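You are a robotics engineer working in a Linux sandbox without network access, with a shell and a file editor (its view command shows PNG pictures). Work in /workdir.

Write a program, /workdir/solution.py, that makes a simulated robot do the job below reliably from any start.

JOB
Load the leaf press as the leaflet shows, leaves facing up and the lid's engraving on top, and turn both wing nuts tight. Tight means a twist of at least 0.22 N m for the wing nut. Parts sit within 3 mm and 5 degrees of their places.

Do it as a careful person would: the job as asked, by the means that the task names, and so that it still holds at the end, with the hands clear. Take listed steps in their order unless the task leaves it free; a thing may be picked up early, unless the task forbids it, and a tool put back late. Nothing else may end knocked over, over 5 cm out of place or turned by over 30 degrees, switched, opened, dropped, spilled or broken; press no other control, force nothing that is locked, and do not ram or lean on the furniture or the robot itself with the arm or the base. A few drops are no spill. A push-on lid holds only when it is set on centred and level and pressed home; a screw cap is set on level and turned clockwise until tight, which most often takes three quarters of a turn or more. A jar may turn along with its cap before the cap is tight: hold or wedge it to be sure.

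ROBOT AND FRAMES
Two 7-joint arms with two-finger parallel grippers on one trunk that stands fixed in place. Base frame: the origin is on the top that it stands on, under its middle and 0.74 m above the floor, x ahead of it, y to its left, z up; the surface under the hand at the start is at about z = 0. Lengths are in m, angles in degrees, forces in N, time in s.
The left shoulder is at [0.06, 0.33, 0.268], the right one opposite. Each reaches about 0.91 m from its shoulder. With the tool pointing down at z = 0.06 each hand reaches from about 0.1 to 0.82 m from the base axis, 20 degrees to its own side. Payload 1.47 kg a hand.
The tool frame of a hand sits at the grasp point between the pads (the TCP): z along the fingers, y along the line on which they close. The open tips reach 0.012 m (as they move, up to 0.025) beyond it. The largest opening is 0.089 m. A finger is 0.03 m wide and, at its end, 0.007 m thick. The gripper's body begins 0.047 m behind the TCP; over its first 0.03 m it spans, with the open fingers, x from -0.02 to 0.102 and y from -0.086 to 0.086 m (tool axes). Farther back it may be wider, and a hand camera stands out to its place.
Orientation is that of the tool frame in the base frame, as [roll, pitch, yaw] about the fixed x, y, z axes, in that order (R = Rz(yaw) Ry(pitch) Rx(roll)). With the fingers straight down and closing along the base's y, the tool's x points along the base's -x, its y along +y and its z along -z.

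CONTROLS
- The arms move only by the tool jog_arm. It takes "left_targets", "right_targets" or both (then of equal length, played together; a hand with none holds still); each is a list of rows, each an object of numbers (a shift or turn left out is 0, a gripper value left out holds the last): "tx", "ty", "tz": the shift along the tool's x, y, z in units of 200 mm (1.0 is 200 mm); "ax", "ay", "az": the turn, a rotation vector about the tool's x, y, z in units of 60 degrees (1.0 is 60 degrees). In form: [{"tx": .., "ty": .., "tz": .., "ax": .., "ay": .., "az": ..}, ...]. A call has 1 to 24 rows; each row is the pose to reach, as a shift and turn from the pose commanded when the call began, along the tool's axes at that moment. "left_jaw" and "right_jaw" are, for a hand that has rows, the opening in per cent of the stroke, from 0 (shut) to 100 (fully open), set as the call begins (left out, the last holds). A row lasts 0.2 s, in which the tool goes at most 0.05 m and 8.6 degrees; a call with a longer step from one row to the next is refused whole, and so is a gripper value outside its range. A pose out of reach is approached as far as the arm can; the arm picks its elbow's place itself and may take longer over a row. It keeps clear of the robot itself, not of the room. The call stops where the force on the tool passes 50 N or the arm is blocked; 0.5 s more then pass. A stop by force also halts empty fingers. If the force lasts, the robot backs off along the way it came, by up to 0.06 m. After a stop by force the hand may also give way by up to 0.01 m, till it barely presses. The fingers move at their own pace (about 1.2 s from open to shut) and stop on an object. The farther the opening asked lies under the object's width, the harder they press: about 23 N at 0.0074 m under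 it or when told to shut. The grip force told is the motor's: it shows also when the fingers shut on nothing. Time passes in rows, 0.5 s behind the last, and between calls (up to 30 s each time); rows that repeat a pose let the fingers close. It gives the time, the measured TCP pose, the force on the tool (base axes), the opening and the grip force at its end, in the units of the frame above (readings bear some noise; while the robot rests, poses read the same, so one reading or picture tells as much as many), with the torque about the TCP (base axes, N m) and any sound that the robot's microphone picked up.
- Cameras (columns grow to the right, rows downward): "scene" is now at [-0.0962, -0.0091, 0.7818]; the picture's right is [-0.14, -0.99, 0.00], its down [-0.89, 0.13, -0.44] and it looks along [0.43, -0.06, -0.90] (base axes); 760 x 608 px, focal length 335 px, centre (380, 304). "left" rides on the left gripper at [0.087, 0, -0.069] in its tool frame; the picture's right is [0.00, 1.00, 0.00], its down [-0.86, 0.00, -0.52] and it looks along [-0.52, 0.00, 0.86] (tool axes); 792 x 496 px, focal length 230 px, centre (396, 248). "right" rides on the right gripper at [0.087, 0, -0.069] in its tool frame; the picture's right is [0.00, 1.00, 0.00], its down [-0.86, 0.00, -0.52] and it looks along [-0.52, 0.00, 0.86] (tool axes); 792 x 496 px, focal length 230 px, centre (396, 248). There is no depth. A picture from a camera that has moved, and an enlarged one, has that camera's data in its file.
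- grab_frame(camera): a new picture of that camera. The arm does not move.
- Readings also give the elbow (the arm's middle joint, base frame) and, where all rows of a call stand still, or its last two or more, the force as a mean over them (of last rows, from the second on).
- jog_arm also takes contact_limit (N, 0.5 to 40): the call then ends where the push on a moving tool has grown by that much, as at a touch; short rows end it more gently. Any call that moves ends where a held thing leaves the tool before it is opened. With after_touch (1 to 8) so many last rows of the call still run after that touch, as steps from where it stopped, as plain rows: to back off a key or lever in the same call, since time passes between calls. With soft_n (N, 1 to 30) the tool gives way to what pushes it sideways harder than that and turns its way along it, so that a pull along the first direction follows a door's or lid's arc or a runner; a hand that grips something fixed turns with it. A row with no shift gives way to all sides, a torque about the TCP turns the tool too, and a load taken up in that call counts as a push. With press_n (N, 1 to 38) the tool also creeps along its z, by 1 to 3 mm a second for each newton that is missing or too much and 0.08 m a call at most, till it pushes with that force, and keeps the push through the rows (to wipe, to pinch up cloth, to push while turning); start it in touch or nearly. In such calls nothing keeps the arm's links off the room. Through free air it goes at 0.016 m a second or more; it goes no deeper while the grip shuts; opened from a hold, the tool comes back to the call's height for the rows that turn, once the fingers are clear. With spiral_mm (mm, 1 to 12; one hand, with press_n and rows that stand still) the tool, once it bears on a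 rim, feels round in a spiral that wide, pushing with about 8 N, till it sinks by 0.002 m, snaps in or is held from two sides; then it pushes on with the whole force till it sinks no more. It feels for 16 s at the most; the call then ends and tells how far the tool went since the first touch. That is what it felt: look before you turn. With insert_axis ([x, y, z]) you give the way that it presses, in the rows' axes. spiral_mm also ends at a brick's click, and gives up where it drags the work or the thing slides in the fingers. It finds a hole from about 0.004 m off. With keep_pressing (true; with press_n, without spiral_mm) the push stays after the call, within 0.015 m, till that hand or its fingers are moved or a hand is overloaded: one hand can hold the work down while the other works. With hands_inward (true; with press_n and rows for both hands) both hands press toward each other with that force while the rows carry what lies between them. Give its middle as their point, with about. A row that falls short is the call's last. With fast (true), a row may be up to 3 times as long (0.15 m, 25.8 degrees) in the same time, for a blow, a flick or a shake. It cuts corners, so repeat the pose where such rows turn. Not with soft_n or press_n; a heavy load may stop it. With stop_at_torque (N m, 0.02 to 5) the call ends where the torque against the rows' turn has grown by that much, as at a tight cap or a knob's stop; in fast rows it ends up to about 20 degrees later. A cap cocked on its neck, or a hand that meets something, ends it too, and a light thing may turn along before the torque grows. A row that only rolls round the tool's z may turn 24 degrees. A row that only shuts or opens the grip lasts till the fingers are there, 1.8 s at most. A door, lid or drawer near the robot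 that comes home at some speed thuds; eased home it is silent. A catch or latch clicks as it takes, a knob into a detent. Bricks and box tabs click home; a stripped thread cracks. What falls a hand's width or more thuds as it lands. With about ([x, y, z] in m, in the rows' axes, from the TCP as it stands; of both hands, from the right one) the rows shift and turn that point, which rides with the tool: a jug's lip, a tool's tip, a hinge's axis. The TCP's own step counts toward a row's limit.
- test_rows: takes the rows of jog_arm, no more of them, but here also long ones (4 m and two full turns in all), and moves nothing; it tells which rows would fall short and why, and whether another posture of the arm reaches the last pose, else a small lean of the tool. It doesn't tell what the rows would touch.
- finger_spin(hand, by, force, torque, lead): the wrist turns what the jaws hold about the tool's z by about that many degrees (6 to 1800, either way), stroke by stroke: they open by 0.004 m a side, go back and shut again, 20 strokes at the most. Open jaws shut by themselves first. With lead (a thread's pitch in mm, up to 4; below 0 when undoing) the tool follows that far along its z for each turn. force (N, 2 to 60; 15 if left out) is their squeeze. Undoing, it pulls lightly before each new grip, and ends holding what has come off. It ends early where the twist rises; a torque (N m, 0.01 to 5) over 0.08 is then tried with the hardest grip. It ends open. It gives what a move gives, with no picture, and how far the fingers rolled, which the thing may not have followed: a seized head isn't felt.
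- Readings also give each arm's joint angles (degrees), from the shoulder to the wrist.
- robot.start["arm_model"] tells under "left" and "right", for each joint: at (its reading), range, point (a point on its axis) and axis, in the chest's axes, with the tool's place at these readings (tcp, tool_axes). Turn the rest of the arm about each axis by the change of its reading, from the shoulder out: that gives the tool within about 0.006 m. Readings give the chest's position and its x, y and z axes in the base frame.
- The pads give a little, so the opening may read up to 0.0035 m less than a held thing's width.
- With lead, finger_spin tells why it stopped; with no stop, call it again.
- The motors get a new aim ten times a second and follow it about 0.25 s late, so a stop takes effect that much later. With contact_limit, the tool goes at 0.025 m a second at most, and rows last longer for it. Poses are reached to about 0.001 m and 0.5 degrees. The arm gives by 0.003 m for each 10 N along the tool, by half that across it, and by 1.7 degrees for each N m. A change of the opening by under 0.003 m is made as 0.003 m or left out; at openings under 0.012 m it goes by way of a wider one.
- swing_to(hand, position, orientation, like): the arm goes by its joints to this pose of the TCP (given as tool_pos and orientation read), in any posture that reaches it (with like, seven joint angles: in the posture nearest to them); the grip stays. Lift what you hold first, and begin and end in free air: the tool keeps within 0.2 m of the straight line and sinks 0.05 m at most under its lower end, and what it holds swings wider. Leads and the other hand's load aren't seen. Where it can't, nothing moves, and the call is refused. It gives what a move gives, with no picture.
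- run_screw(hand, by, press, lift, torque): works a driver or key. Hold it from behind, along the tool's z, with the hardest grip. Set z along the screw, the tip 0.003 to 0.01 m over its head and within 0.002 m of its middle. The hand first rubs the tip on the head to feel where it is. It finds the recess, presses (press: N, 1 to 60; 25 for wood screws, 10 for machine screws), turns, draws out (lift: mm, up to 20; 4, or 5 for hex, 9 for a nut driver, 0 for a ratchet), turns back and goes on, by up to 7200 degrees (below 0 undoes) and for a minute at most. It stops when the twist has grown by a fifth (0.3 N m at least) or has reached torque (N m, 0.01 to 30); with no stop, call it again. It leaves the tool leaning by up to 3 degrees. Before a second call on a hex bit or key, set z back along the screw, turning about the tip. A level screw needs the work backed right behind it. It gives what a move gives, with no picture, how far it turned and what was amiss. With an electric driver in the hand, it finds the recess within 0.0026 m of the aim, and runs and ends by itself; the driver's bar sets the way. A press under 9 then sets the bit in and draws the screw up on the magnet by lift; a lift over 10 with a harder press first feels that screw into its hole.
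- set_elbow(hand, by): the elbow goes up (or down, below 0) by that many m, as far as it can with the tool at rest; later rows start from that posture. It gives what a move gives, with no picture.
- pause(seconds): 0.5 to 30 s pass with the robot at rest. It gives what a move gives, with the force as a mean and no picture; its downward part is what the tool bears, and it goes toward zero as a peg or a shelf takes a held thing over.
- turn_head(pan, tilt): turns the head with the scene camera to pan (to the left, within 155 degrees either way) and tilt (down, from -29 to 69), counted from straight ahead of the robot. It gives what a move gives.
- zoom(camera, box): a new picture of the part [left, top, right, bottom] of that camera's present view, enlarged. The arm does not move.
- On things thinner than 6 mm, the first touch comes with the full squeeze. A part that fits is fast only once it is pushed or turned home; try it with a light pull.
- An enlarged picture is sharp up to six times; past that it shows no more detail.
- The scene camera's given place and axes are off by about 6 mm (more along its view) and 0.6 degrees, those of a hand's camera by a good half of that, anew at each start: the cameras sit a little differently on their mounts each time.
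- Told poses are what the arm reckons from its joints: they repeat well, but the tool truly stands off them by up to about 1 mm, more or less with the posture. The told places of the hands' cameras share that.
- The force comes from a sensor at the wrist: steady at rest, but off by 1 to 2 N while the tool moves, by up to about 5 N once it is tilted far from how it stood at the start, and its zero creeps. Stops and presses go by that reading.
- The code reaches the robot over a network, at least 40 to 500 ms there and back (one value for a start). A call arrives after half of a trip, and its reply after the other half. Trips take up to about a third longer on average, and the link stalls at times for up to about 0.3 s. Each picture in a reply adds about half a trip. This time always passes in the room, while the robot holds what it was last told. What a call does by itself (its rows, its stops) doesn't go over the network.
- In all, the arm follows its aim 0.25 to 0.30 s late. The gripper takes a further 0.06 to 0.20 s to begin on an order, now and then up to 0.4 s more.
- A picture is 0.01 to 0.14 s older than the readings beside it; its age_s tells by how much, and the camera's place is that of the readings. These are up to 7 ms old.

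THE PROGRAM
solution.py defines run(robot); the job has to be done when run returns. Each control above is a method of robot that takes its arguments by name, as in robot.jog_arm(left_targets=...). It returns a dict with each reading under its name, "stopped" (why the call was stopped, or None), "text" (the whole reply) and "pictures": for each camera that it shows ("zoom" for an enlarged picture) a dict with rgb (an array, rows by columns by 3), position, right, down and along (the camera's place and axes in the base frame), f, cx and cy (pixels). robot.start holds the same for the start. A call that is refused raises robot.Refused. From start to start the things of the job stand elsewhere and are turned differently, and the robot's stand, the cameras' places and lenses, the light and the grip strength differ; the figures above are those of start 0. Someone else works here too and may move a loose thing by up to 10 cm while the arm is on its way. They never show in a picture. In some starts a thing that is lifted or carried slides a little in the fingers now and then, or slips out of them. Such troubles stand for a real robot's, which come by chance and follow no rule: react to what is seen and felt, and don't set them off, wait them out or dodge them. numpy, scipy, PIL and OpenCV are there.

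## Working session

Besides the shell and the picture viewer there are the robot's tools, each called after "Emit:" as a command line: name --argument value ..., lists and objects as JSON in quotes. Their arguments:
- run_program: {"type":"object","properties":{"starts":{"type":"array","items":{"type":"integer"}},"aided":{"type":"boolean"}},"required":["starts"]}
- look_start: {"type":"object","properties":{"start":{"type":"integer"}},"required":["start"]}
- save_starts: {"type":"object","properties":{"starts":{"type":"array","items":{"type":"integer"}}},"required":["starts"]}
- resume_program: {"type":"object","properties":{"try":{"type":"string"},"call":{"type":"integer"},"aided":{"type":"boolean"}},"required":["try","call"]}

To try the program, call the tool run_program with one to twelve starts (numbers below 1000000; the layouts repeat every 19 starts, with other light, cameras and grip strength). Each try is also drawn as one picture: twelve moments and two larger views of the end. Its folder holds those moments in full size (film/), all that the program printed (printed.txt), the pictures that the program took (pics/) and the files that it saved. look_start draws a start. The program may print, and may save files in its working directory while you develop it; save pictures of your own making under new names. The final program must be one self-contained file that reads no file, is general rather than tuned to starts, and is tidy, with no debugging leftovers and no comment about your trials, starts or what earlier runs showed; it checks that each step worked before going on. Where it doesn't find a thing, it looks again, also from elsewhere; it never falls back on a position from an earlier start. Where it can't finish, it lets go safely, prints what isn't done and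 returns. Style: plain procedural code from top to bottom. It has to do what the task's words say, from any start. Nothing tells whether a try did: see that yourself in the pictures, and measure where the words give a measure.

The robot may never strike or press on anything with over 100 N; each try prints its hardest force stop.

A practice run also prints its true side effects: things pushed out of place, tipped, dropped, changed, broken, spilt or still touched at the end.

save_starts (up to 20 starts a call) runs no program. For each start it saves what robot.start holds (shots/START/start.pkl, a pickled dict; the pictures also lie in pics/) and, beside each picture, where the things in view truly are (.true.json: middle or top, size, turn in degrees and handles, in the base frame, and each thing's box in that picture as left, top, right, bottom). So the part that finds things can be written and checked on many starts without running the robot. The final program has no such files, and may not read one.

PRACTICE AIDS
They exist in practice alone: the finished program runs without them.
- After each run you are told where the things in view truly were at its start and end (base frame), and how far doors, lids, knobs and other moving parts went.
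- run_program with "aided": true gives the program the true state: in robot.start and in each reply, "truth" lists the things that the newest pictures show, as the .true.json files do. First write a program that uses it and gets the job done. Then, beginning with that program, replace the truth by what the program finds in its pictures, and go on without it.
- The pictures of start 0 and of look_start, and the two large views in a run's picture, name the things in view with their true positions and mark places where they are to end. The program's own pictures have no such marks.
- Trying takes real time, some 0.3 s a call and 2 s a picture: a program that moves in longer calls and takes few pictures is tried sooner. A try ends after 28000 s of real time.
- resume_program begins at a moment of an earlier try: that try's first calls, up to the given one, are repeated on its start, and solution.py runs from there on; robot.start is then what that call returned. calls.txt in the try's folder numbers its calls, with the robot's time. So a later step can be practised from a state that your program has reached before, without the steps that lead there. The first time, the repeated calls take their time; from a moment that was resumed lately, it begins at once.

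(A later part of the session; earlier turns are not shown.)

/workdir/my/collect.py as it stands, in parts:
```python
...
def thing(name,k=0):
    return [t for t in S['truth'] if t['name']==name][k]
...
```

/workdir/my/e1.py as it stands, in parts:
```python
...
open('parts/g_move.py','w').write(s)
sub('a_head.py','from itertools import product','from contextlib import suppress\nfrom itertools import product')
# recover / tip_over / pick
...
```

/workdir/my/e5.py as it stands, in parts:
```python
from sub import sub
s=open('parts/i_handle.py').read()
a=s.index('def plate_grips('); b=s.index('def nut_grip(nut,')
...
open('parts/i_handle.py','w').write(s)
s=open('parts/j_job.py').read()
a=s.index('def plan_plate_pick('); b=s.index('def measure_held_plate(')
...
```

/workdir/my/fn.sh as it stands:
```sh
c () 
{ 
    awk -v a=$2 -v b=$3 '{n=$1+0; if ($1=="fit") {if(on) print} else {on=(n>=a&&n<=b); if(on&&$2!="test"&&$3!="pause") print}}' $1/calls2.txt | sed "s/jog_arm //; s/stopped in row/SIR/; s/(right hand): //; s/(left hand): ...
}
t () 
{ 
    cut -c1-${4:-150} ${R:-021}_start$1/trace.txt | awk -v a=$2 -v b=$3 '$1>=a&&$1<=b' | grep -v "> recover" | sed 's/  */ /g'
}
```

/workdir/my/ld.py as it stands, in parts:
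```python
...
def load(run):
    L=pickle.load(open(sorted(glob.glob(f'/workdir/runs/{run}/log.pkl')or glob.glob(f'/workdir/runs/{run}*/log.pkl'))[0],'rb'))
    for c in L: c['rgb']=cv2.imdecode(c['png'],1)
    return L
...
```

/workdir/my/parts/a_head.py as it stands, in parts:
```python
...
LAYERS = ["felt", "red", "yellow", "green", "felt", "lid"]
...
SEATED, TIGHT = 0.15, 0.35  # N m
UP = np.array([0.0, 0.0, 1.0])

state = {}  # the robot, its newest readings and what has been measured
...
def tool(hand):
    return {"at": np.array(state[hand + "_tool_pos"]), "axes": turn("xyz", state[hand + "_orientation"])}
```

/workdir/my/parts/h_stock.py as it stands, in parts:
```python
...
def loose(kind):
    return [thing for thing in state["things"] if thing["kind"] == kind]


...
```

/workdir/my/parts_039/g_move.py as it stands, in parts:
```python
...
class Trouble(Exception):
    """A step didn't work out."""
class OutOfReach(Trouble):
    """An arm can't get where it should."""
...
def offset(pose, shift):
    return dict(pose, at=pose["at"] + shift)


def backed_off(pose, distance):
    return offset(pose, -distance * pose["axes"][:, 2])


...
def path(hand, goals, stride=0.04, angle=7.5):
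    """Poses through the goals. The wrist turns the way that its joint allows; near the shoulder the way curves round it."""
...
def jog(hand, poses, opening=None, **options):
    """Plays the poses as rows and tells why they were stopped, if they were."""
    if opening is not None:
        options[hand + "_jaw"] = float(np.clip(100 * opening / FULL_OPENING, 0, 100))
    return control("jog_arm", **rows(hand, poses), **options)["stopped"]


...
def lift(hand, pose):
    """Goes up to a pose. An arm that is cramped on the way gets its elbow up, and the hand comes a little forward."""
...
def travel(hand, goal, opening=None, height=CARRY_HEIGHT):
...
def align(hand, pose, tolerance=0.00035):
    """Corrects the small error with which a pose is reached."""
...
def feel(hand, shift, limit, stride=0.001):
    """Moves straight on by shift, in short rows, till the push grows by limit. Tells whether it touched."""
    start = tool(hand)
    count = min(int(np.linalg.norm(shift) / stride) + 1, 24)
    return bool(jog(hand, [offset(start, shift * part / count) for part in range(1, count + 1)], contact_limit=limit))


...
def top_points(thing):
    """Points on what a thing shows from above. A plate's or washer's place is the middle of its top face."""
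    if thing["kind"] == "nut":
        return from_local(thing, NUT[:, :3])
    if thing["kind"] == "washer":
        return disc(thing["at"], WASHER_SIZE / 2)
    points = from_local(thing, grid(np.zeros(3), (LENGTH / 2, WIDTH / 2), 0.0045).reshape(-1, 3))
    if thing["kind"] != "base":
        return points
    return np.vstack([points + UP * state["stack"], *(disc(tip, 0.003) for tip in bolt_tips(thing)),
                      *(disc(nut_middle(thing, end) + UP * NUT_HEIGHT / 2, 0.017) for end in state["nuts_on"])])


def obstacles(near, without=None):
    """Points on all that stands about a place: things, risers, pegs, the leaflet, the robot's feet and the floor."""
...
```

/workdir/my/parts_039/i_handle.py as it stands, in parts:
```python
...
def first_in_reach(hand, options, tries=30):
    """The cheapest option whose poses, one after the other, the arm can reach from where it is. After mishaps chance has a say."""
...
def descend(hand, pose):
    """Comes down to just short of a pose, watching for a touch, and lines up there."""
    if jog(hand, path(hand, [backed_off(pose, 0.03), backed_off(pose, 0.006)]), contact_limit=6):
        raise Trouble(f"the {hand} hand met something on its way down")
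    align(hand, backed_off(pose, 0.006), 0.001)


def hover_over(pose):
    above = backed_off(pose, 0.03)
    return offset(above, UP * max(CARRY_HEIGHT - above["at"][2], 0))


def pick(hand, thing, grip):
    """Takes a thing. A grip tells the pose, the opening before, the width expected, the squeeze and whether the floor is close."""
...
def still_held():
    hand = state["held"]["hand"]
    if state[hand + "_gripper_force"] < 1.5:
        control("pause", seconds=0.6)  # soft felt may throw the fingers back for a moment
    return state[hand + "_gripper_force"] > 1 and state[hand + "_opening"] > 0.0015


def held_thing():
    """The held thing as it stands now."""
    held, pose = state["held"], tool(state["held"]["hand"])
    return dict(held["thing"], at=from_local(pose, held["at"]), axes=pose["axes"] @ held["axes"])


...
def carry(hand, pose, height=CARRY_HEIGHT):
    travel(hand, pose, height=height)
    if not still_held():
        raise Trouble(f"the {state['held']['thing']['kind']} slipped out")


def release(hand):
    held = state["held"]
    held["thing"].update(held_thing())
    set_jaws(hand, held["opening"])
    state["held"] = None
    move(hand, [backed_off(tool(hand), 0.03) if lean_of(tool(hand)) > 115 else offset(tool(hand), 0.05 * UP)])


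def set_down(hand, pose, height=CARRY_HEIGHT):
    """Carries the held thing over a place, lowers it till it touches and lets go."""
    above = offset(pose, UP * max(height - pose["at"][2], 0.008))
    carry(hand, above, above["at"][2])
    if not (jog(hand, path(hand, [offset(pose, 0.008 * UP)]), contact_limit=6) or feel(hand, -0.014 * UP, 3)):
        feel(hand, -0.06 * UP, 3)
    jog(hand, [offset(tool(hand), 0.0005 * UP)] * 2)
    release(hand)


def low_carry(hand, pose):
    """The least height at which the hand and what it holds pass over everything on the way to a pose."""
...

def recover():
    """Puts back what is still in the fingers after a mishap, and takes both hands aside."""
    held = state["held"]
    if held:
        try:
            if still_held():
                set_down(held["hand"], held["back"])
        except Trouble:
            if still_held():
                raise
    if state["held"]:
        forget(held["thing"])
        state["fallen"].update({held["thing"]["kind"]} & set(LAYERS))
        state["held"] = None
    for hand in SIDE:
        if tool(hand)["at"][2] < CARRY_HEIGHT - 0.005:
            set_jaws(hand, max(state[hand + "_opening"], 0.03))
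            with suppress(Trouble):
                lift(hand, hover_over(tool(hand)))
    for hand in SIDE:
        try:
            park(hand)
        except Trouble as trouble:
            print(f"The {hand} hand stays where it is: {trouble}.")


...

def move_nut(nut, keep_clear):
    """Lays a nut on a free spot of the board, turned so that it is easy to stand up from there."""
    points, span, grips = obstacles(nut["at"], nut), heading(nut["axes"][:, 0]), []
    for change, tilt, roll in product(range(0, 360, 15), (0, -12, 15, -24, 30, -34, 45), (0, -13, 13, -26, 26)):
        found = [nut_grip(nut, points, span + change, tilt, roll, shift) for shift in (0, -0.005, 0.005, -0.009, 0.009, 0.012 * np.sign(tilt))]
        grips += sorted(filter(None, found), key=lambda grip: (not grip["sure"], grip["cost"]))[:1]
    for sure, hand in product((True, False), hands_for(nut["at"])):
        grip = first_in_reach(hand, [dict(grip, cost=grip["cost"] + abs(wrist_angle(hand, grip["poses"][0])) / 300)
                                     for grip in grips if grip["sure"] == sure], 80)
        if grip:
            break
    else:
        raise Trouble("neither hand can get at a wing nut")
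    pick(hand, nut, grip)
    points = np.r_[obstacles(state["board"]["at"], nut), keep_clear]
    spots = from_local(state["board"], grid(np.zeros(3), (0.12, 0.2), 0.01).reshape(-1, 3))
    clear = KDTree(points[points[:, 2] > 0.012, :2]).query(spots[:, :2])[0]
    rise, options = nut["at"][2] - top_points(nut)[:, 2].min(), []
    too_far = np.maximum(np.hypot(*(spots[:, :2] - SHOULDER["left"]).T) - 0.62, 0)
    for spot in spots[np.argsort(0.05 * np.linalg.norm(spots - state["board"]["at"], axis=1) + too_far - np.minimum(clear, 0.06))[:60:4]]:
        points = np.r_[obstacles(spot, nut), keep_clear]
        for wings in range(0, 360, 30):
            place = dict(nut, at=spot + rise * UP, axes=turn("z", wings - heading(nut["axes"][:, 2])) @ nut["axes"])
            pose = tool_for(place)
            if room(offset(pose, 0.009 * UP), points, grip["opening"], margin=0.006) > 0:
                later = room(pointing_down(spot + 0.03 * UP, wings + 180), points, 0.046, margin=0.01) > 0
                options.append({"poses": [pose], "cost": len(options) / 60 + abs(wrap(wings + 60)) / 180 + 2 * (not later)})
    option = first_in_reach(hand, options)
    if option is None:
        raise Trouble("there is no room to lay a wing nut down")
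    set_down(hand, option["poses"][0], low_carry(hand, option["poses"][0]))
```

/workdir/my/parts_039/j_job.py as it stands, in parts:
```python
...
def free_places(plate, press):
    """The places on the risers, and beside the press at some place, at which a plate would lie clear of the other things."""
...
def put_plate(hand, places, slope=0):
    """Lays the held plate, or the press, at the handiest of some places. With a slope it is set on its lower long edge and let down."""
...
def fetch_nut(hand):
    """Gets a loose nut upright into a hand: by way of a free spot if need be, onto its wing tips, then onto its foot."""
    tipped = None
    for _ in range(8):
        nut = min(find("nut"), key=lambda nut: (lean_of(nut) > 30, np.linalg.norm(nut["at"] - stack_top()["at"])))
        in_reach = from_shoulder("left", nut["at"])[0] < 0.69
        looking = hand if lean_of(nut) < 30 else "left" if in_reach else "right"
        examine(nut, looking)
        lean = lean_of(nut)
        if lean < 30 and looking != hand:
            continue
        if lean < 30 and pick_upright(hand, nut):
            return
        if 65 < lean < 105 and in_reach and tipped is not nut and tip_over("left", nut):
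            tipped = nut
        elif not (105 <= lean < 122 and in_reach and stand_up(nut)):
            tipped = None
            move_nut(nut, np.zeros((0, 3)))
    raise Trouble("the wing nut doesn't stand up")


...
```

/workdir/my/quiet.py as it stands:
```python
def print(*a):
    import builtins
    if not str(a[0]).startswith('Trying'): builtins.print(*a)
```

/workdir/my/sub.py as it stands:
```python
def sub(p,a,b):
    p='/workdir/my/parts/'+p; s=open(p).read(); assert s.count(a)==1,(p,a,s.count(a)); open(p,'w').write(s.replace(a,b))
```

```bash
cd /workdir/runs; . ../my/fn.sh; R=040; c 040_start73 747 768; echo; c 040_start59 495 537; echo; c 040_start70 444 457
```

```text
748 1123.9 left n17 {} [300.3,419.4,341.7] [-179.9,0.3,-89.9] F[0.6,-1.4,-0.3] T-0.04 o0.0461 g0.1 J[7,-46,-16,134,-12,91,-95]  
749 1124.9 swing_to left n0 {} [300.2,419.7,340.0] [-179.9,-0.2,-89.9] F[0.3,-1.3,-0.2] T-0.03 o0.0461 g0.1 J[14,-48,-21,134,-15,92,-91]  
751 1130.2 right n23 {'right_jaw': 51} [489.1,-194.9,129.7] [179.9,12.0,173.8] F[-1.2,-2.0,-1.2] T0.06 o0.0456 g0.1 J[52,-2,-34,140,-12,31,-146]  
752 1134.7 right n3 {cl: 6} [493.9,-195.4,34.1] [180.0,12.0,173.3] F[-1.4,-1.7,-1.1] T0.06 o0.0456 g0.1 J[48,16,-28,142,6,14,-158]  
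753 1137.6 right n11 {cl: 3} [495.3,-195.8,26.1] [180.0,12.0,173.3] F[-1.9,-1.9,-0.7] T0.07 o0.0456 g0.1 J[47,17,-26,141,8,13,-159] SIR 11 force
754 1139.0 right n4 {} [494.5,-195.8,29.5] [180.0,12.0,173.3] F[-1.0,-2.1,-1.1] T0.07 o0.0456 g0.0 J[48,16,-27,142,7,13,-158]  
755 1140.5 right n1 {'right_jaw': 0} [497.1,-194.2,33.5] [179.8,12.2,173.3] F[-1.0,-1.3,6.3] T0.05 o0.0125 g26.0 J[48,16,-27,141,7,14,-158]  
758 1143.5 right n5 {} [495.5,-196.0,135.6] [-180.0,11.9,173.3] F[-1.0,-1.8,-1.3] T0.04 o0.012 g25.6 J[53,-2,-34,138,-11,33,-146]  
759 1144.7 right n3 {} [496.5,-193.1,140.0] [179.9,12.5,173.3] F[-1.2,-1.9,-1.4] T0.05 o0.012 g25.8 J[53,-2,-34,138,-12,33,-145]  
760 1149.2 right n19 {} [417.9,-77.7,140.4] [179.8,12.0,105.0] F[-1.8,-2.1,-0.5] T0.06 o0.012 g26.3 J[52,4,-12,127,-12,54,-58]  
761 1151.3 right n3 {cl: 6} [417.4,-77.6,97.8] [179.9,12.0,105.0] F[-1.5,-1.4,-0.5] T0.07 o0.0 g21.3 J[51,9,-12,129,-12,48,-57] SIR 2 the held thing left the tool; the command
762 1152.3 right n2 {} [417.3,-77.6,98.8] [179.8,11.9,105.0] F[-1.8,-1.8,-0.1] T0.08 o0.0 g20.9 J[51,8,-12,129,-12,48,-57]  
763 1153.8 right n1 {'right_jaw': 51} [417.4,-77.6,98.7] [179.8,12.0,105.0] F[-1.7,-1.8,-0.2] T0.08 o0.0461 g0.0 J[51,8,-12,129,-12,48,-57]  
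764 1155.0 right n3 {} [415.3,-71.4,127.5] [179.8,12.0,105.0] F[-1.6,-1.7,-0.2] T0.07 o0.0461 g0.0 J[52,6,-11,127,-12,53,-56]  
765 1156.2 right n3 {} [415.9,-72.0,150.2] [179.8,11.9,105.0] F[-1.4,-2.0,-0.7] T0.06 o0.0461 g0.0 J[52,4,-11,126,-12,56,-57]  
766 1161.3 right n22 {} [249.4,-779.3,301.3] [-180.0,0.0,89.9] F[-1.1,-1.5,-1.5] T0.0 o0.0461 g0.0 J[38,-39,-80,100,-39,88,-128]  
767 1162.4 swing_to right n0 {} [250.4,-779.7,299.7] [-179.8,0.0,90.1] F[-1.1,-1.7,-1.6] T-0.01 o0.0461 g0.1 J[34,-23,-88,102,-24,80,-139]  

496 709.0 left n14 {} [299.8,419.2,342.2] [180.0,0.3,-89.9] F[-0.3,0.3,-0.4] T-0.01 o0.0341 g0.0 J[5,-46,-15,134,-11,91,-96]  
497 710.0 swing_to left n0 {} [300.3,420.0,339.7] [179.9,0.3,-89.9] F[0.0,0.3,-0.2] T0.0 o0.0341 g0.0 J[14,-48,-21,134,-16,92,-90]  
499 715.5 right n24 {'right_jaw': 38} [482.6,-62.8,129.6] [-179.9,-0.2,-179.0] F[0.6,-0.3,0.4] T0.01 o0.0341 g0.1 J[52,13,-21,118,6,50,-153]  
500 716.7 right n3 {'right_jaw': 38} [482.6,-62.7,129.6] [-179.9,-0.1,-179.0] F[0.7,-0.3,0.4] T0.01 o0.0341 g0.1 J[52,13,-21,118,6,49,-153]  
501 720.9 right n3 {cl: 6} [483.6,-61.8,41.1] [179.7,0.4,-179.0] F[0.7,-0.3,0.1] T0.01 o0.0341 g0.0 J[51,24,-19,122,13,36,-158]  
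502 723.5 right n10 {cl: 3} [483.6,-61.3,34.0] [179.8,0.4,-179.0] F[0.7,-0.5,1.2] T0.02 o0.0341 g0.4 J[51,24,-18,122,13,35,-158] SIR 10 force
503 724.9 right n4 {} [483.6,-61.3,34.9] [179.7,0.4,-179.0] F[0.6,-0.3,0.4] T0.01 o0.0341 g0.0 J[51,24,-18,122,13,35,-158]  
504 726.5 right n1 {'right_jaw': 0} [485.1,-62.3,38.0] [179.7,0.5,-179.1] F[1.5,-2.0,5.8] T0.02 o0.0 g22.1 J[51,24,-18,122,13,36,-158]  
506 729.8 right n1 {'right_jaw': 38} [485.1,-61.9,38.2] [179.7,0.6,-179.0] F[0.9,-0.1,0.3] T0.01 o0.0341 g0.1 J[51,24,-18,122,13,36,-158]  
507 730.6 right n1 {'right_jaw': 38} [485.1,-61.9,38.2] [179.7,0.6,-179.0] F[0.8,-0.2,0.3] T0.01 o0.0341 g0.0 J[51,24,-18,122,13,36,-158]  
508 732.2 right n5 {} [483.5,-62.0,127.3] [179.7,0.5,-179.0] F[0.8,-0.4,0.2] T0.01 o0.0341 g0.1 J[52,13,-20,119,6,48,-153]  
509 733.4 right n3 {} [484.0,-61.7,150.0] [179.7,0.5,-179.0] F[0.7,-0.4,0.2] T0.0 o0.0341 g0.1 J[52,11,-20,117,5,52,-152]  
510 738.8 right n24 {} [249.6,-780.2,303.0] [-179.9,0.3,90.0] F[0.7,-0.2,0.4] T0.01 o0.0341 g0.2 J[34,-22,-88,102,-22,79,-140]  
511 740.2 right n4 {} [250.1,-779.0,299.8] [180.0,-0.1,90.0] F[1.0,-0.2,0.4] T0.01 o0.0341 g0.1 J[34,-22,-88,102,-22,79,-140]  
512 741.0 swing_to right n0 {} [250.1,-779.9,299.5] [180.0,-0.1,90.1] F[0.8,-0.1,0.4] T0.0 o0.0341 g0.1 J[34,-23,-88,102,-24,80,-139]  
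514 744.7 left n15 {} [345.2,-37.3,224.0] [-179.9,0.0,-90.0] F[0.4,0.2,0.0] T0.0 o0.0341 g0.2 J[32,-1,20,118,0,62,-38]  
520 749.8 left n11 {} [439.2,15.0,190.7] [-180.0,0.0,-60.1] F[-0.3,0.1,-0.2] T0.0 o0.0341 g0.1 J[26,7,15,115,-2,58,-19]  
524 753.3 left n6 {} [439.2,-80.1,190.6] [-180.0,0.0,-60.1] F[0.0,0.2,0.1] T0.0 o0.0341 g0.0 J[32,19,18,99,-6,62,-8]  
528 758.0 left n12 {} [388.2,26.5,190.4] [-179.9,-0.2,-89.6] F[-0.5,0.3,0.0] T0.0 o0.0341 g0.0 J[27,-2,15,126,1,56,-47]  
531 765.4 left n14 {} [301.5,420.2,342.0] [179.9,0.3,-90.2] F[0.0,0.0,-0.4] T0.0 o0.0341 g0.0 J[11,-47,-19,134,-14,92,-93]  
532 766.4 swing_to left n0 {} [299.6,420.3,339.5] [179.9,0.2,-90.2] F[-0.7,0.0,0.5] T0.0 o0.0341 g0.2 J[14,-48,-21,134,-16,92,-91]  
534 771.9 right n24 {'right_jaw': 47} [492.3,-67.7,129.5] [-179.9,0.0,-176.2] F[0.7,0.0,0.4] T0.01 o0.0421 g0.1 J[52,14,-22,117,7,50,-158]  
535 773.1 right n3 {'right_jaw': 47} [492.5,-67.8,130.2] [-179.9,0.1,-176.2] F[0.7,-0.3,0.3] T0.0 o0.0421 g0.0 J[52,14,-22,117,7,50,-157]  
536 778.2 right n3 {cl: 6} [491.5,-67.6,33.0] [179.9,-0.2,-176.3] F[1.0,-1.4,1.1] T0.01 o0.0421 g0.1 J[50,26,-19,120,14,36,-162] SIR 3 force
537 779.0 right n1 {'right_jaw': 47} [492.4,-67.6,32.9] [179.9,-0.1,-176.3] F[0.8,-0.1,0.3] T0.0 o0.0421 g0.1 J[50,26,-19,120,14,37,-162]  

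445 697.7 left n21 {} [298.4,420.6,339.5] [-179.9,0.0,-89.9] F[0.3,0.2,-0.1] T0.0 o0.0335 g0.1 J[24,-52,-26,134,-21,95,-84]  
446 698.9 swing_to left n0 {} [299.7,420.1,339.5] [-180.0,0.1,-89.9] F[0.5,-0.1,-0.1] T0.0 o0.0335 g0.1 J[14,-48,-21,134,-16,92,-90]  
448 704.7 right n24 {'right_jaw': 33} [154.4,-21.9,129.4] [179.9,0.1,114.8] F[0.0,0.1,1.0] T0.01 o0.03 g0.0 J[50,-22,24,154,12,46,-51]  
449 706.1 right n3 {'right_jaw': 33} [155.3,-21.9,130.7] [179.8,0.1,114.8] F[-0.2,0.2,0.7] T0.02 o0.03 g0.0 J[50,-22,23,154,12,46,-51]  
450 710.8 right n3 {cl: 6} [153.5,-21.8,32.5] [-179.7,-0.2,114.7] F[-0.2,0.4,0.8] T0.02 o0.03 g0.1 J[47,-3,27,159,4,23,-45]  
451 712.6 right n5 {} [154.4,-21.9,33.6] [179.9,0.1,114.2] F[-0.3,0.0,0.8] T0.02 o0.03 g0.0 J[47,-3,27,159,3,24,-44]  
452 715.4 right n9 {cl: 3} [154.6,-21.5,25.0] [179.9,0.1,114.2] F[-0.4,-0.2,0.9] T0.02 o0.03 g0.3 J[46,-1,27,159,1,22,-42] SIR 9 force
453 717.0 right n4 {} [154.7,-21.6,25.9] [179.9,0.1,114.2] F[-0.3,0.0,0.9] T0.02 o0.03 g0.1 J[46,-1,27,159,1,22,-42]  
454 718.6 right n1 {'right_jaw': 0} [154.7,-21.6,25.9] [179.9,0.1,114.2] F[-0.3,0.2,0.7] T0.02 o0.0 g21.7 J[46,-1,27,159,1,22,-42]  
456 721.5 right n1 {'right_jaw': 33} [154.7,-21.6,25.9] [179.9,0.1,114.2] F[-0.4,-0.1,0.7] T0.02 o0.03 g0.1 J[46,-1,27,159,1,22,-42]  
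457 722.5 right n1 {'right_jaw': 33} [154.7,-21.6,25.9] [179.9,0.1,114.2] F[-0.1,0.3,0.8] T0.02 o0.03 g0.0 J[46,-1,27,159,1,22,-42]  
```

```bash
cd /workdir/runs; awk '$1>=952 && $1<=1030 && $2=="test"' 040_start71/calls2.txt | cut -d' ' -f3- | sed 's/[0-9.]\+ \(mm\|m\)/N/g; s/rows\? [0-9, to-]*/rows/' | cut -c1-200 | sort | uniq -c | sort -rn | head -20; awk '$1>=952 && $1<=1030 && $2=="test"' 040_start71/calls2.txt | sed -n '1p;8p;20p;40p'; . ../my/fn.sh; c 040_start71 1014 1024
```

```text
      8 left left hand would fall short: rows(row 6: the arm would meet the robot's body; short by N and 2.0 degrees; no clear posture reaches the last pose from here)
      7 left left hand would fall short: rows(row 6: the arm would meet the robot's body; short by N and 3.0 degrees; no clear posture reaches the last pose from here)
      4 left left hand would fall short: rows(row 6: the arm would meet the other arm; short by N and 2.0 degrees; no clear posture reaches the last pose from here)
      3 left left hand would fall short: rows(row 7: the arm would meet the robot's body; short by N and 3.0 degrees; no clear posture reaches the last pose from here)
      3 left left hand would fall short: rows(row 7: the arm would meet the robot's body; short by N and 0.0 degrees; no clear posture reaches the last pose from here)
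      3 left left hand would fall short: rows(row 6: the arm would meet the robot's body; short by N and 1.0 degrees; no clear posture reaches the last pose from here)
      3 left left hand would fall short: rows(row 4: the arm would meet the robot's body; short by N and 2.0 degrees; no clear posture reaches the last pose from here)
      2 left left hand would fall short: rows(row 7: the arm would meet the robot's body; short by N and 2.0 degrees; no clear posture reaches the last pose from here)
      2 left left hand would fall short: rows(row 7: the arm would meet the robot's body; short by N and 1.0 degrees; no clear posture reaches the last pose from here)
      2 left left hand would fall short: rows(row 7: the arm would meet the other arm; short by N and 3.0 degrees; no clear posture reaches the last pose from here)
      2 left left hand would fall short: rows(row 4: the arm would meet the robot's body; short by N and 1.0 degrees; no clear posture reaches the last pose from here)
      1 right right hand would fall short: rows(row 7: the arm would meet the robot's body; short by N and 4.0 degrees; no clear posture reaches the last pose from here)
      1 right right hand would fall short: rows(row 4: the arm would meet the robot's body; short by N and 6.0 degrees; no clear posture reaches the last pose from here)
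      1 right right hand would fall short: rows(row 4: the arm would meet the robot's body; short by N and 4.0 degrees; no clear posture reaches the last pose from here)
      1 right right hand would fall short: rows(row 4: the arm would meet the robot's body; short by N and 0.0 degrees; no clear posture reaches the last pose from here)
      1 right every rowsis in reach
      1 left left hand would fall short: rows(row 8: the arm would meet the robot's body; short by N and 9.0 degrees; no clear posture reaches the last pose from here)
      1 left left hand would fall short: rows(row 8: the arm would meet the robot's body; short by N and 3.0 degrees; no clear posture reaches the last pose from here)
      1 left left hand would fall short: rows(row 7: the arm would meet the robot's body; short by N and 4.0 degrees; no clear posture reaches the last pose from here)
      1 left left hand would fall short: rows(row 7: the arm would meet the other arm; short by N and 8.0 degrees; no clear posture reaches the last pose from here)
952 test left left hand would fall short: row 8, 9 (row 8: the arm would meet the robot's body; short by 0.022 m and 9.0 degrees; no clear posture reaches the last pose from here)
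961 test right right hand would fall short: row 7, 8 (row 7: the arm would meet the robot's body; short by 0.015 m and 4.0 degrees; no clear posture reaches the last pose from here)
973 test left left hand would fall short: row 6, 7 (row 6: the arm would meet the robot's body; short by 0.02 m and 3.0 degrees; no clear posture reaches the last pose from here)
993 test left left hand would fall short: row 6, 7 (row 6: the arm would meet the robot's body; short by 0.014 m and 1.0 degrees; no clear posture reaches the last pose from here)
1016 1467.7 right n22 {'right_jaw': 33} [166.2,-312.8,131.0] [180.0,24.1,3.5] F[0.2,-0.8,0.8] T0.01 o0.0301 g0.1 J[7,-52,-1,172,1,84,3]  
1017 1469.3 right n3 {cl: 6} [164.8,-312.5,108.2] [180.0,24.1,3.6] F[0.1,-1.0,0.9] T0.01 o0.0301 g0.1 J[7,-49,0,174,1,79,3]  
1018 1470.1 right n6 {} [164.8,-312.5,108.2] [180.0,24.1,3.6] F[0.2,-1.0,0.9] T0.0 o0.0301 g0.0 J[7,-49,0,174,1,79,3]  
1019 1471.0 right n6 {} [164.8,-312.5,108.2] [180.0,24.1,3.6] F[0.0,-1.0,0.9] T0.0 o0.0301 g0.1 J[7,-49,0,174,1,79,3]  
1020 1471.8 right n6 {} [164.8,-312.5,108.2] [180.0,24.1,3.6] F[0.2,-1.0,1.0] T0.0 o0.0301 g0.1 J[7,-49,0,174,1,79,3]  
1021 1472.7 right n6 {} [164.8,-312.5,108.2] [180.0,24.1,3.6] F[0.0,-1.0,1.0] T0.0 o0.0301 g0.1 J[7,-49,0,174,1,79,3]  
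1022 1473.5 right n6 {} [164.8,-312.5,108.2] [180.0,24.1,3.6] F[0.1,-1.0,0.9] T-0.01 o0.0301 g0.1 J[7,-49,0,174,1,79,3]  
1023 1474.5 right n24 {cl: 3} [164.8,-312.5,108.2] [180.0,24.1,3.6] F[0.1,-1.0,0.9] T0.0 o0.0301 g0.1 J[7,-49,0,174,1,79,3]  
1024 1475.3 right n1 {'right_jaw': 33} [164.8,-312.5,108.2] [180.0,24.1,3.6] F[0.1,-1.0,0.9] T0.0 o0.0301 g0.0 J[7,-49,0,174,1,79,3]  
```

```bash
cd /workdir; python - <<'E'
import json,glob,numpy as np
rows=[]
for n in range(19):
    fs=glob.glob(f'shots/{n}/pics/*.true.json')+glob.glob(f'shots/{n}/*.true.json')
    seen={}
    for f in fs:
        d=json.load(open(f))
        T=d if isinstance(d,list) else d.get('things',d)
        for t in T:
            if 'nut' in t['name']: seen[t['name']+str(np.round(t['centre'],3))]=t
    for k,t in seen.items():
        c=np.array(t['centre']); print(n,np.round(c*1e3).astype(int),'tilt',t.get('tilt'),'dR %.0f'%(1e3*np.hypot(c[0]-.06,c[1]+.33)),'dL %.0f'%(1e3*np.hypot(c[0]-.06,c[1]-.33)))
E
```

```text
0 [ 345 -117   16] tilt 90 dR 356 dL 530
0 [128 -40   7] tilt 90 dR 298 dL 376
1 [ 395 -166   16] tilt 90 dR 373 dL 599
1 [ 181 -278   16] tilt 90 dR 132 dL 620
2 [466  15  16] tilt 90 dR 533 dL 514
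2 [483 -61   8] tilt 95 dR 501 dL 576
3 [ 244 -162   16] tilt 90 dR 249 dL 525
3 [134 -31   7] tilt 90 dR 308 dL 369
4 [383  -2  16] tilt 90 dR 460 dL 463
4 [134 -95   7] tilt 90 dR 246 dL 431
5 [ 255 -117   16] tilt 90 dR 289 dL 488
5 [ 474 -167    8] tilt 85 dR 445 dL 647
6 [139  55   7] tilt 90 dR 393 dL 286
6 [153 -31   7] tilt 90 dR 313 dL 373
7 [135 -36   7] tilt 90 dR 303 dL 374
7 [160 125   7] tilt 90 dR 466 dL 228
8 [ 168 -214   10] tilt 112 dR 158 dL 555
8 [ 467 -165   15] tilt 117 dR 439 dL 641
9 [151  45   7] tilt 90 dR 386 dL 299
9 [ 486 -114    7] tilt 128 dR 478 dL 615
10 [412  -4  16] tilt 90 dR 480 dL 485
10 [297   2  16] tilt 90 dR 408 dL 405
11 [132  -1   7] tilt 90 dR 337 dL 339
11 [450 -20  16] tilt 90 dR 498 dL 524
12 [148 -63   7] tilt 90 dR 281 dL 403
12 [ 139 -161    7] tilt 90 dR 187 dL 497
13 [154 -22   7] tilt 90 dR 322 dL 364
13 [ 152 -272    7] tilt 90 dR 109 dL 609
14 [ 465 -164   16] tilt 90 dR 438 dL 639
14 [ 171 -306    8] tilt 138 dR 114 dL 646
15 [375 -15  16] tilt 90 dR 445 dL 467
15 [365 -49  16] tilt 90 dR 415 dL 486
16 [ 491 -195    6] tilt 117 dR 452 dL 679
16 [ 392 -108   16] tilt 90 dR 399 dL 550
17 [ 144 -451    7] tilt 90 dR 147 dL 786
17 [ 143 -515    7] tilt 90 dR 203 dL 849
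18 [ 309 -260   16] tilt 90 dR 259 dL 640
18 [ 109 -231    7] tilt 90 dR 110 dL 563
```

```bash
cd /workdir/my; python - <<'E'
from sub import sub
sub('i_handle.py','''    if jog(hand, path(hand, [backed_off(pose, 0.03), backed_off(pose, 0.006)]), contact_limit=6):
        raise Trouble(f"the {hand} hand met something on its way down")
    align(hand, backed_off(pose, 0.006), 0.001)
''','''    short = backed_off(pose, 0.006)
    if jog(hand, path(hand, [backed_off(pose, 0.03), short]), contact_limit=6):
        raise Trouble(f"the {hand} hand met something on its way down")
    align(hand, short, 0.001)
    if np.linalg.norm(tool(hand)["at"] - short["at"]) > 0.01:
        raise OutOfReach(f"the {hand} arm fell short on its way down")
''')
sub('i_handle.py','''def held_thing():
''','''def check_hold():
    if not still_held():
        raise Trouble(f"the {state['held']['thing']['kind']} slipped out")


def held_thing():
''')
sub('i_handle.py','''    travel(hand, pose, height=height)
    if not still_held():
        raise Trouble(f"the {state['held']['thing']['kind']} slipped out")
''','''    travel(hand, pose, height=height)
    check_hold()
''')
sub('i_handle.py','''    if not (jog(hand, path(hand, [offset(pose, 0.008 * UP)]), contact_limit=6) or feel(hand, -0.014 * UP, 3)):
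        feel(hand, -0.06 * UP, 3)
    jog(hand, [offset(tool(hand), 0.0005 * UP)] * 2)
    release(hand)
''','''    touched = jog(hand, path(hand, [offset(pose, 0.008 * UP)]), contact_limit=6) or feel(hand, -0.014 * UP, 3) or feel(hand, -0.06 * UP, 3)
    check_hold()
    if not touched:
        raise OutOfReach(f"the {hand} hand doesn't get down with the {state['held']['thing']['kind']}")
    jog(hand, [offset(tool(hand), 0.0005 * UP)] * 2)
    release(hand)


def place_in_reach(hand, options):
    """The cheapest of these places for the held thing. An arm that is cramped where it has taken the thing first comes up."""
    option = first_in_reach(hand, options)
    if option is None:
        lift(hand, hover_over(tool(hand)))
        option = first_in_reach(hand, options, 100)
    if option is None:
        raise Trouble(f"no place for the {state['held']['thing']['kind']} is in reach")
    return option
''')
sub('i_handle.py','''def recover():
    """Puts back what is still in the fingers after a mishap, and takes both hands aside."""
    held = state["held"]
    if held:
        try:
            if still_held():
                set_down(held["hand"], held["back"])
''','''def put_back(hand, thing):
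    """Sets the held thing down where it came from, or at a free place if the arm doesn't get back there."""
    try:
        set_down(hand, state["held"]["back"])
    except OutOfReach:
        if thing["kind"] in LAYERS:
            put_plate(hand, free_places(thing, loose("base")[0]))
        else:
            put_on_board(hand, np.zeros((0, 3)))


def recover():
    """Puts back what is still in the fingers after a mishap, and takes both hands aside."""
    held = state["held"]
    if held:
        try:
            if still_held():
                put_back(held["hand"], held["thing"])
''')
sub('i_handle.py','''def move_nut(nut, keep_clear):
    """Lays a nut on a free spot of the board, turned so that it is easy to stand up from there."""
''','''def move_nut(nut, keep_clear):
    """Takes a nut in any way that there is room for, and lays it on the board away from the points to keep clear."""
''')
sub('i_handle.py','''    pick(hand, nut, grip)
    points = np.r_[obstacles(state["board"]["at"], nut), keep_clear]
''','''    pick(hand, nut, grip)
    put_on_board(hand, keep_clear)


def put_on_board(hand, keep_clear):
    """Lays the held thing on a free spot of the board, a nut turned so that it is easy to stand up from there."""
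    nut = state["held"]["thing"]
    points = np.r_[obstacles(state["board"]["at"], nut), keep_clear]
''')
sub('i_handle.py','''points, grip["opening"], margin=0.006) > 0:
                later''','''points, state["held"]["opening"], margin=0.006) > 0:
                later''')
sub('i_handle.py','''    option = first_in_reach(hand, options)
    if option is None:
        raise Trouble("there is no room to lay a wing nut down")
    set_down(hand, option["poses"][0], low_carry(hand, option["poses"][0]))
''','''    pose = place_in_reach(hand, options)["poses"][0]
    set_down(hand, pose, low_carry(hand, pose))
''')
sub('j_job.py','''    option = first_in_reach(hand, options)
    if option is None:
        raise Trouble(f"no place for the {plate['kind']} is in reach")
    pose = option["poses"][0]
''','''    option = place_in_reach(hand, options)
    pose = option["poses"][0]
''')
E
grep -n "put_on_board" -A22 parts/i_handle.py | tail -30
```

```text
162-    for hand in SIDE:
163-        if tool(hand)["at"][2] < CARRY_HEIGHT - 0.005:
164-            set_jaws(hand, max(state[hand + "_opening"], 0.03))
165-            with suppress(Trouble):
166-                lift(hand, hover_over(tool(hand)))
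167-    for hand in SIDE:
--
335:    put_on_board(hand, keep_clear)
336-
337-
338:def put_on_board(hand, keep_clear):
339-    """Lays the held thing on a free spot of the board, a nut turned so that it is easy to stand up from there."""
340-    nut = state["held"]["thing"]
341-    points = np.r_[obstacles(state["board"]["at"], nut), keep_clear]
342-    spots = from_local(state["board"], grid(np.zeros(3), (0.12, 0.2), 0.01).reshape(-1, 3))
343-    clear = KDTree(points[points[:, 2] > 0.012, :2]).query(spots[:, :2])[0]
344-    rise, options = nut["at"][2] - top_points(nut)[:, 2].min(), []
345-    too_far = np.maximum(np.hypot(*(spots[:, :2] - SHOULDER["left"]).T) - 0.62, 0)
346-    for spot in spots[np.argsort(0.05 * np.linalg.norm(spots - state["board"]["at"], axis=1) + too_far - np.minimum(clear, 0.06))[:60:4]]:
347-        points = np.r_[obstacles(spot, nut), keep_clear]
348-        for wings in range(0, 360, 30):
349-            place = dict(nut, at=spot + rise * UP, axes=turn("z", wings - heading(nut["axes"][:, 2])) @ nut["axes"])
350-            pose = tool_for(place)
351-            if room(offset(pose, 0.009 * UP), points, state["held"]["opening"], margin=0.006) > 0:
352-                later = room(pointing_down(spot + 0.03 * UP, wings + 180), points, 0.046, margin=0.01) > 0
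353-                options.append({"poses": [pose], "cost": len(options) / 60 + abs(wrap(wings + 60)) / 180 + 2 * (not later)})
354-    pose = place_in_reach(hand, options)["poses"][0]
355-    set_down(hand, pose, low_carry(hand, pose))
356-
357-
```

```bash
cd /workdir/my; python - <<'E'
from sub import sub
sub('i_handle.py','''        if thing["kind"] in LAYERS:
            put_plate(hand, free_places(thing, loose("base")[0]))
        else:
            put_on_board(hand, np.zeros((0, 3)))
''','''        if thing["kind"] == "nut":
            put_nut(hand, NO_POINTS)
        elif thing["kind"] in LAYERS:
            put_plate(hand, free_places(thing, loose("base")[0]))
        else:
            raise
''')
sub('i_handle.py','''    put_on_board(hand, keep_clear)


def put_on_board(hand, keep_clear):
    """Lays the held thing on a free spot of the board, a nut turned so that it is easy to stand up from there."""''','''    put_nut(hand, keep_clear)


def put_nut(hand, keep_clear):
    """Lays the held nut on a free spot of the board, turned so that it is easy to stand up from there."""''')
sub('j_job.py','move_nut(nut, np.zeros((0, 3)))','move_nut(nut, NO_POINTS)')
sub('a_head.py','''UP = np.array([0.0, 0.0, 1.0])
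''','''UP, NO_POINTS = np.array([0.0, 0.0, 1.0]), np.zeros((0, 3))
''')
E
python mkres.py 040_start71 774 "(load_nut,1)"; ./build.sh dev.py res.py
```

```text
2185 ../solution.py
```

Emit:
resume_program --try "040_start71" --call 774 --aided true

```text
start 71: the program ran to its end; ended at 1580 s after 204 calls; force stops 0; side effects: none; picture: runs/041_start71/film.png
truly, at the start (base frame, m): press base middle [0.339, -0.107, 0.041], turned -90.0 degrees; felt pad middle [0.425, 0.106, 0.024], turned -90.0 degrees; red leaf blotter middle [0.33, -0.319, 0.024], turned -90.0 degrees; yellow leaf blotter middle [0.229, 0.104, 0.024], turned -90.0 degrees; green leaf blotter middle [0.428, -0.318, 0.024], turned -90.0 degrees; felt pad middle [0.232, -0.32, 0.024], turned -90.0 degrees; press lid middle [0.327, 0.105, 0.027], turned -90.0 degrees; steel washer middle [0.234, -0.082, 0.02], turned -90.0 degrees; steel washer middle [0.234, -0.134, 0.02], turned -90.0 degrees; wing nut middle [0.465, -0.164, 0.016], turned 49.0 degrees; wing nut middle [0.171, -0.306, 0.008], turned -69.0 degrees; leaf press leaflet middle [0.614, -0.075, 0.133], turned -90.0 degrees; teal project board middle [0.329, -0.107, 0.011], turned -90.0 degrees; letter n block middle [0.4, 0.268, 0.021], turned -84.0 degrees; letter y block middle [0.325, 0.268, 0.021], turned -84.0 degrees
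truly, at the end (base frame, m): press base middle [0.356, -0.107, 0.041], turned -106.0 degrees; felt pad middle [0.356, -0.107, 0.048], turned -106.0 degrees; red leaf blotter middle [0.355, -0.107, 0.032], turned -106.0 degrees; yellow leaf blotter middle [0.355, -0.107, 0.037], turned -106.0 degrees; green leaf blotter middle [0.355, -0.107, 0.042], turned -106.0 degrees; felt pad middle [0.355, -0.108, 0.027], turned -106.0 degrees; press lid middle [0.356, -0.107, 0.057], turned -106.0 degrees; steel washer middle [0.337, -0.174, 0.065], turned -77.0 degrees; steel washer middle [0.375, -0.041, 0.065], turned -101.0 degrees; wing nut middle [0.336, -0.175, 0.076], turned -24.0 degrees; wing nut middle [0.375, -0.04, 0.076], turned -8.0 degrees; laundry tub middle [0.282, -0.87, 0.043], turned -90.0 degrees; iron chase middle [0.335, 0.46, 0.023], turned -90.0 degrees; green leaf block middle [0.325, 0.33, 0.021], turned -84.0 degrees; locking bar middle [0.207, 0.46, 0.023], turned 0.0 degrees; thumb nut middle [0.25, 0.33, 0.017], turned 90.0 degrees
DONE
```

```bash
cd /workdir/runs; . ../my/fn.sh; R=041; t 71 770 1030 150
```

```text
 774 0.0 > load_nut 1
 779 1227.0 = find_bolt [-0.12 0. ] s 0.29
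 779 1227.0 = examine l base [ 361.5 -108.6 24. ] yaw 80.5 lean 0.0 | err [-0.5 0.4] yaw 0.5 tilt 0 z [0.009, 0.073]
 779 1227.0 > fetch_nut left
 791 1242.9 = fit_nut score 64 nut [ 168.6 -304.1 5.3] yaw -62.2 lean 117.0 | err [-0.4 0.9] yaw 2.8 tilt 131 z [-0.004, 0.019]
 791 1242.9 = examine l nut [ 168.6 -304.1 5.3] yaw -62.2 lean 117.0 | err [-0.4 0.9] yaw 2.8 tilt 131 z [-0.004, 0.019]
 791 1242.9 > stand_up nut
 791 1242.9 = stand_up False
 791 1242.9 > move_nut nut
 797 1259.5 = pick l nut [-9.6 0. 26.3] yaw 4 lean 32 o 0.0092 g 27.5
 798 1259.5 = first_in_reach left cost 0.1 crowd 0.0 of 110
 798 1259.5 = low_carry 0.139
 819 1292.3 = fit_nut score 160 nut [283.9 -36.3 15.5] yaw -83.7 lean 91.0 | err [-0.1 -0.3] yaw 1.3 tilt 90 z [0.004, 0.027]
 819 1292.3 = examine l nut [283.9 -36.3 15.5] yaw -83.7 lean 91.0 | err [-0.1 -0.3] yaw 1.3 tilt 90 z [0.004, 0.027]
 819 1292.3 > tip_over left nut
 826 1307.2 = tip_over True
 838 1319.2 = fit_nut score 125 nut [286.5 -37.4 14.3] yaw 94.1 lean 117.0 | err [-0.5 0.6] yaw -0.9 tilt 117 z [0.004, 0.025]
 838 1319.2 = examine l nut [286.5 -37.4 14.3] yaw 94.1 lean 117.0 | err [-0.5 0.6] yaw -0.9 tilt 117 z [0.004, 0.025]
 838 1319.2 > stand_up nut
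 845 1333.9 = pick l nut [-9.1 -0. 21. ] yaw -176 lean 0 o 0.0356 g 27.8
 855 1354.8 = stand_up True
 867 1366.1 = fit_nut score 70 nut [ 348.8 -115.1 72.5] yaw -134.5 lean 0.0 | err [-0.2 -0.1] yaw 0.5 tilt 0 z [0.063, 0.082]
 867 1366.1 = examine l nut [ 348.8 -115.1 72.5] yaw -134.5 lean 0.0 | err [-0.2 -0.1] yaw 0.5 tilt 0 z [0.063, 0.082]
 867 1366.1 > pick_upright left nut
 875 1379.0 = pick_upright True
 875 1379.0 > start_nut left 1
 880 1385.5 = find_bolt [ 0.36 -0.24] s 0.73
 892 1405.7 > run_down left 1
 967 1563.1 STOP stopped in row 9 (left hand): the torque grew by the amount asked; the commanded pose is now the measured one
 967 1563.1 > tighten left
 973 1570.1 = tighten True
 975 1573.6 = run_down {0: np.float64(2207.5020943600125), 1: np.float64(2207.0973819558817)}
 978 1580.3 END real 692 cpu 8
```

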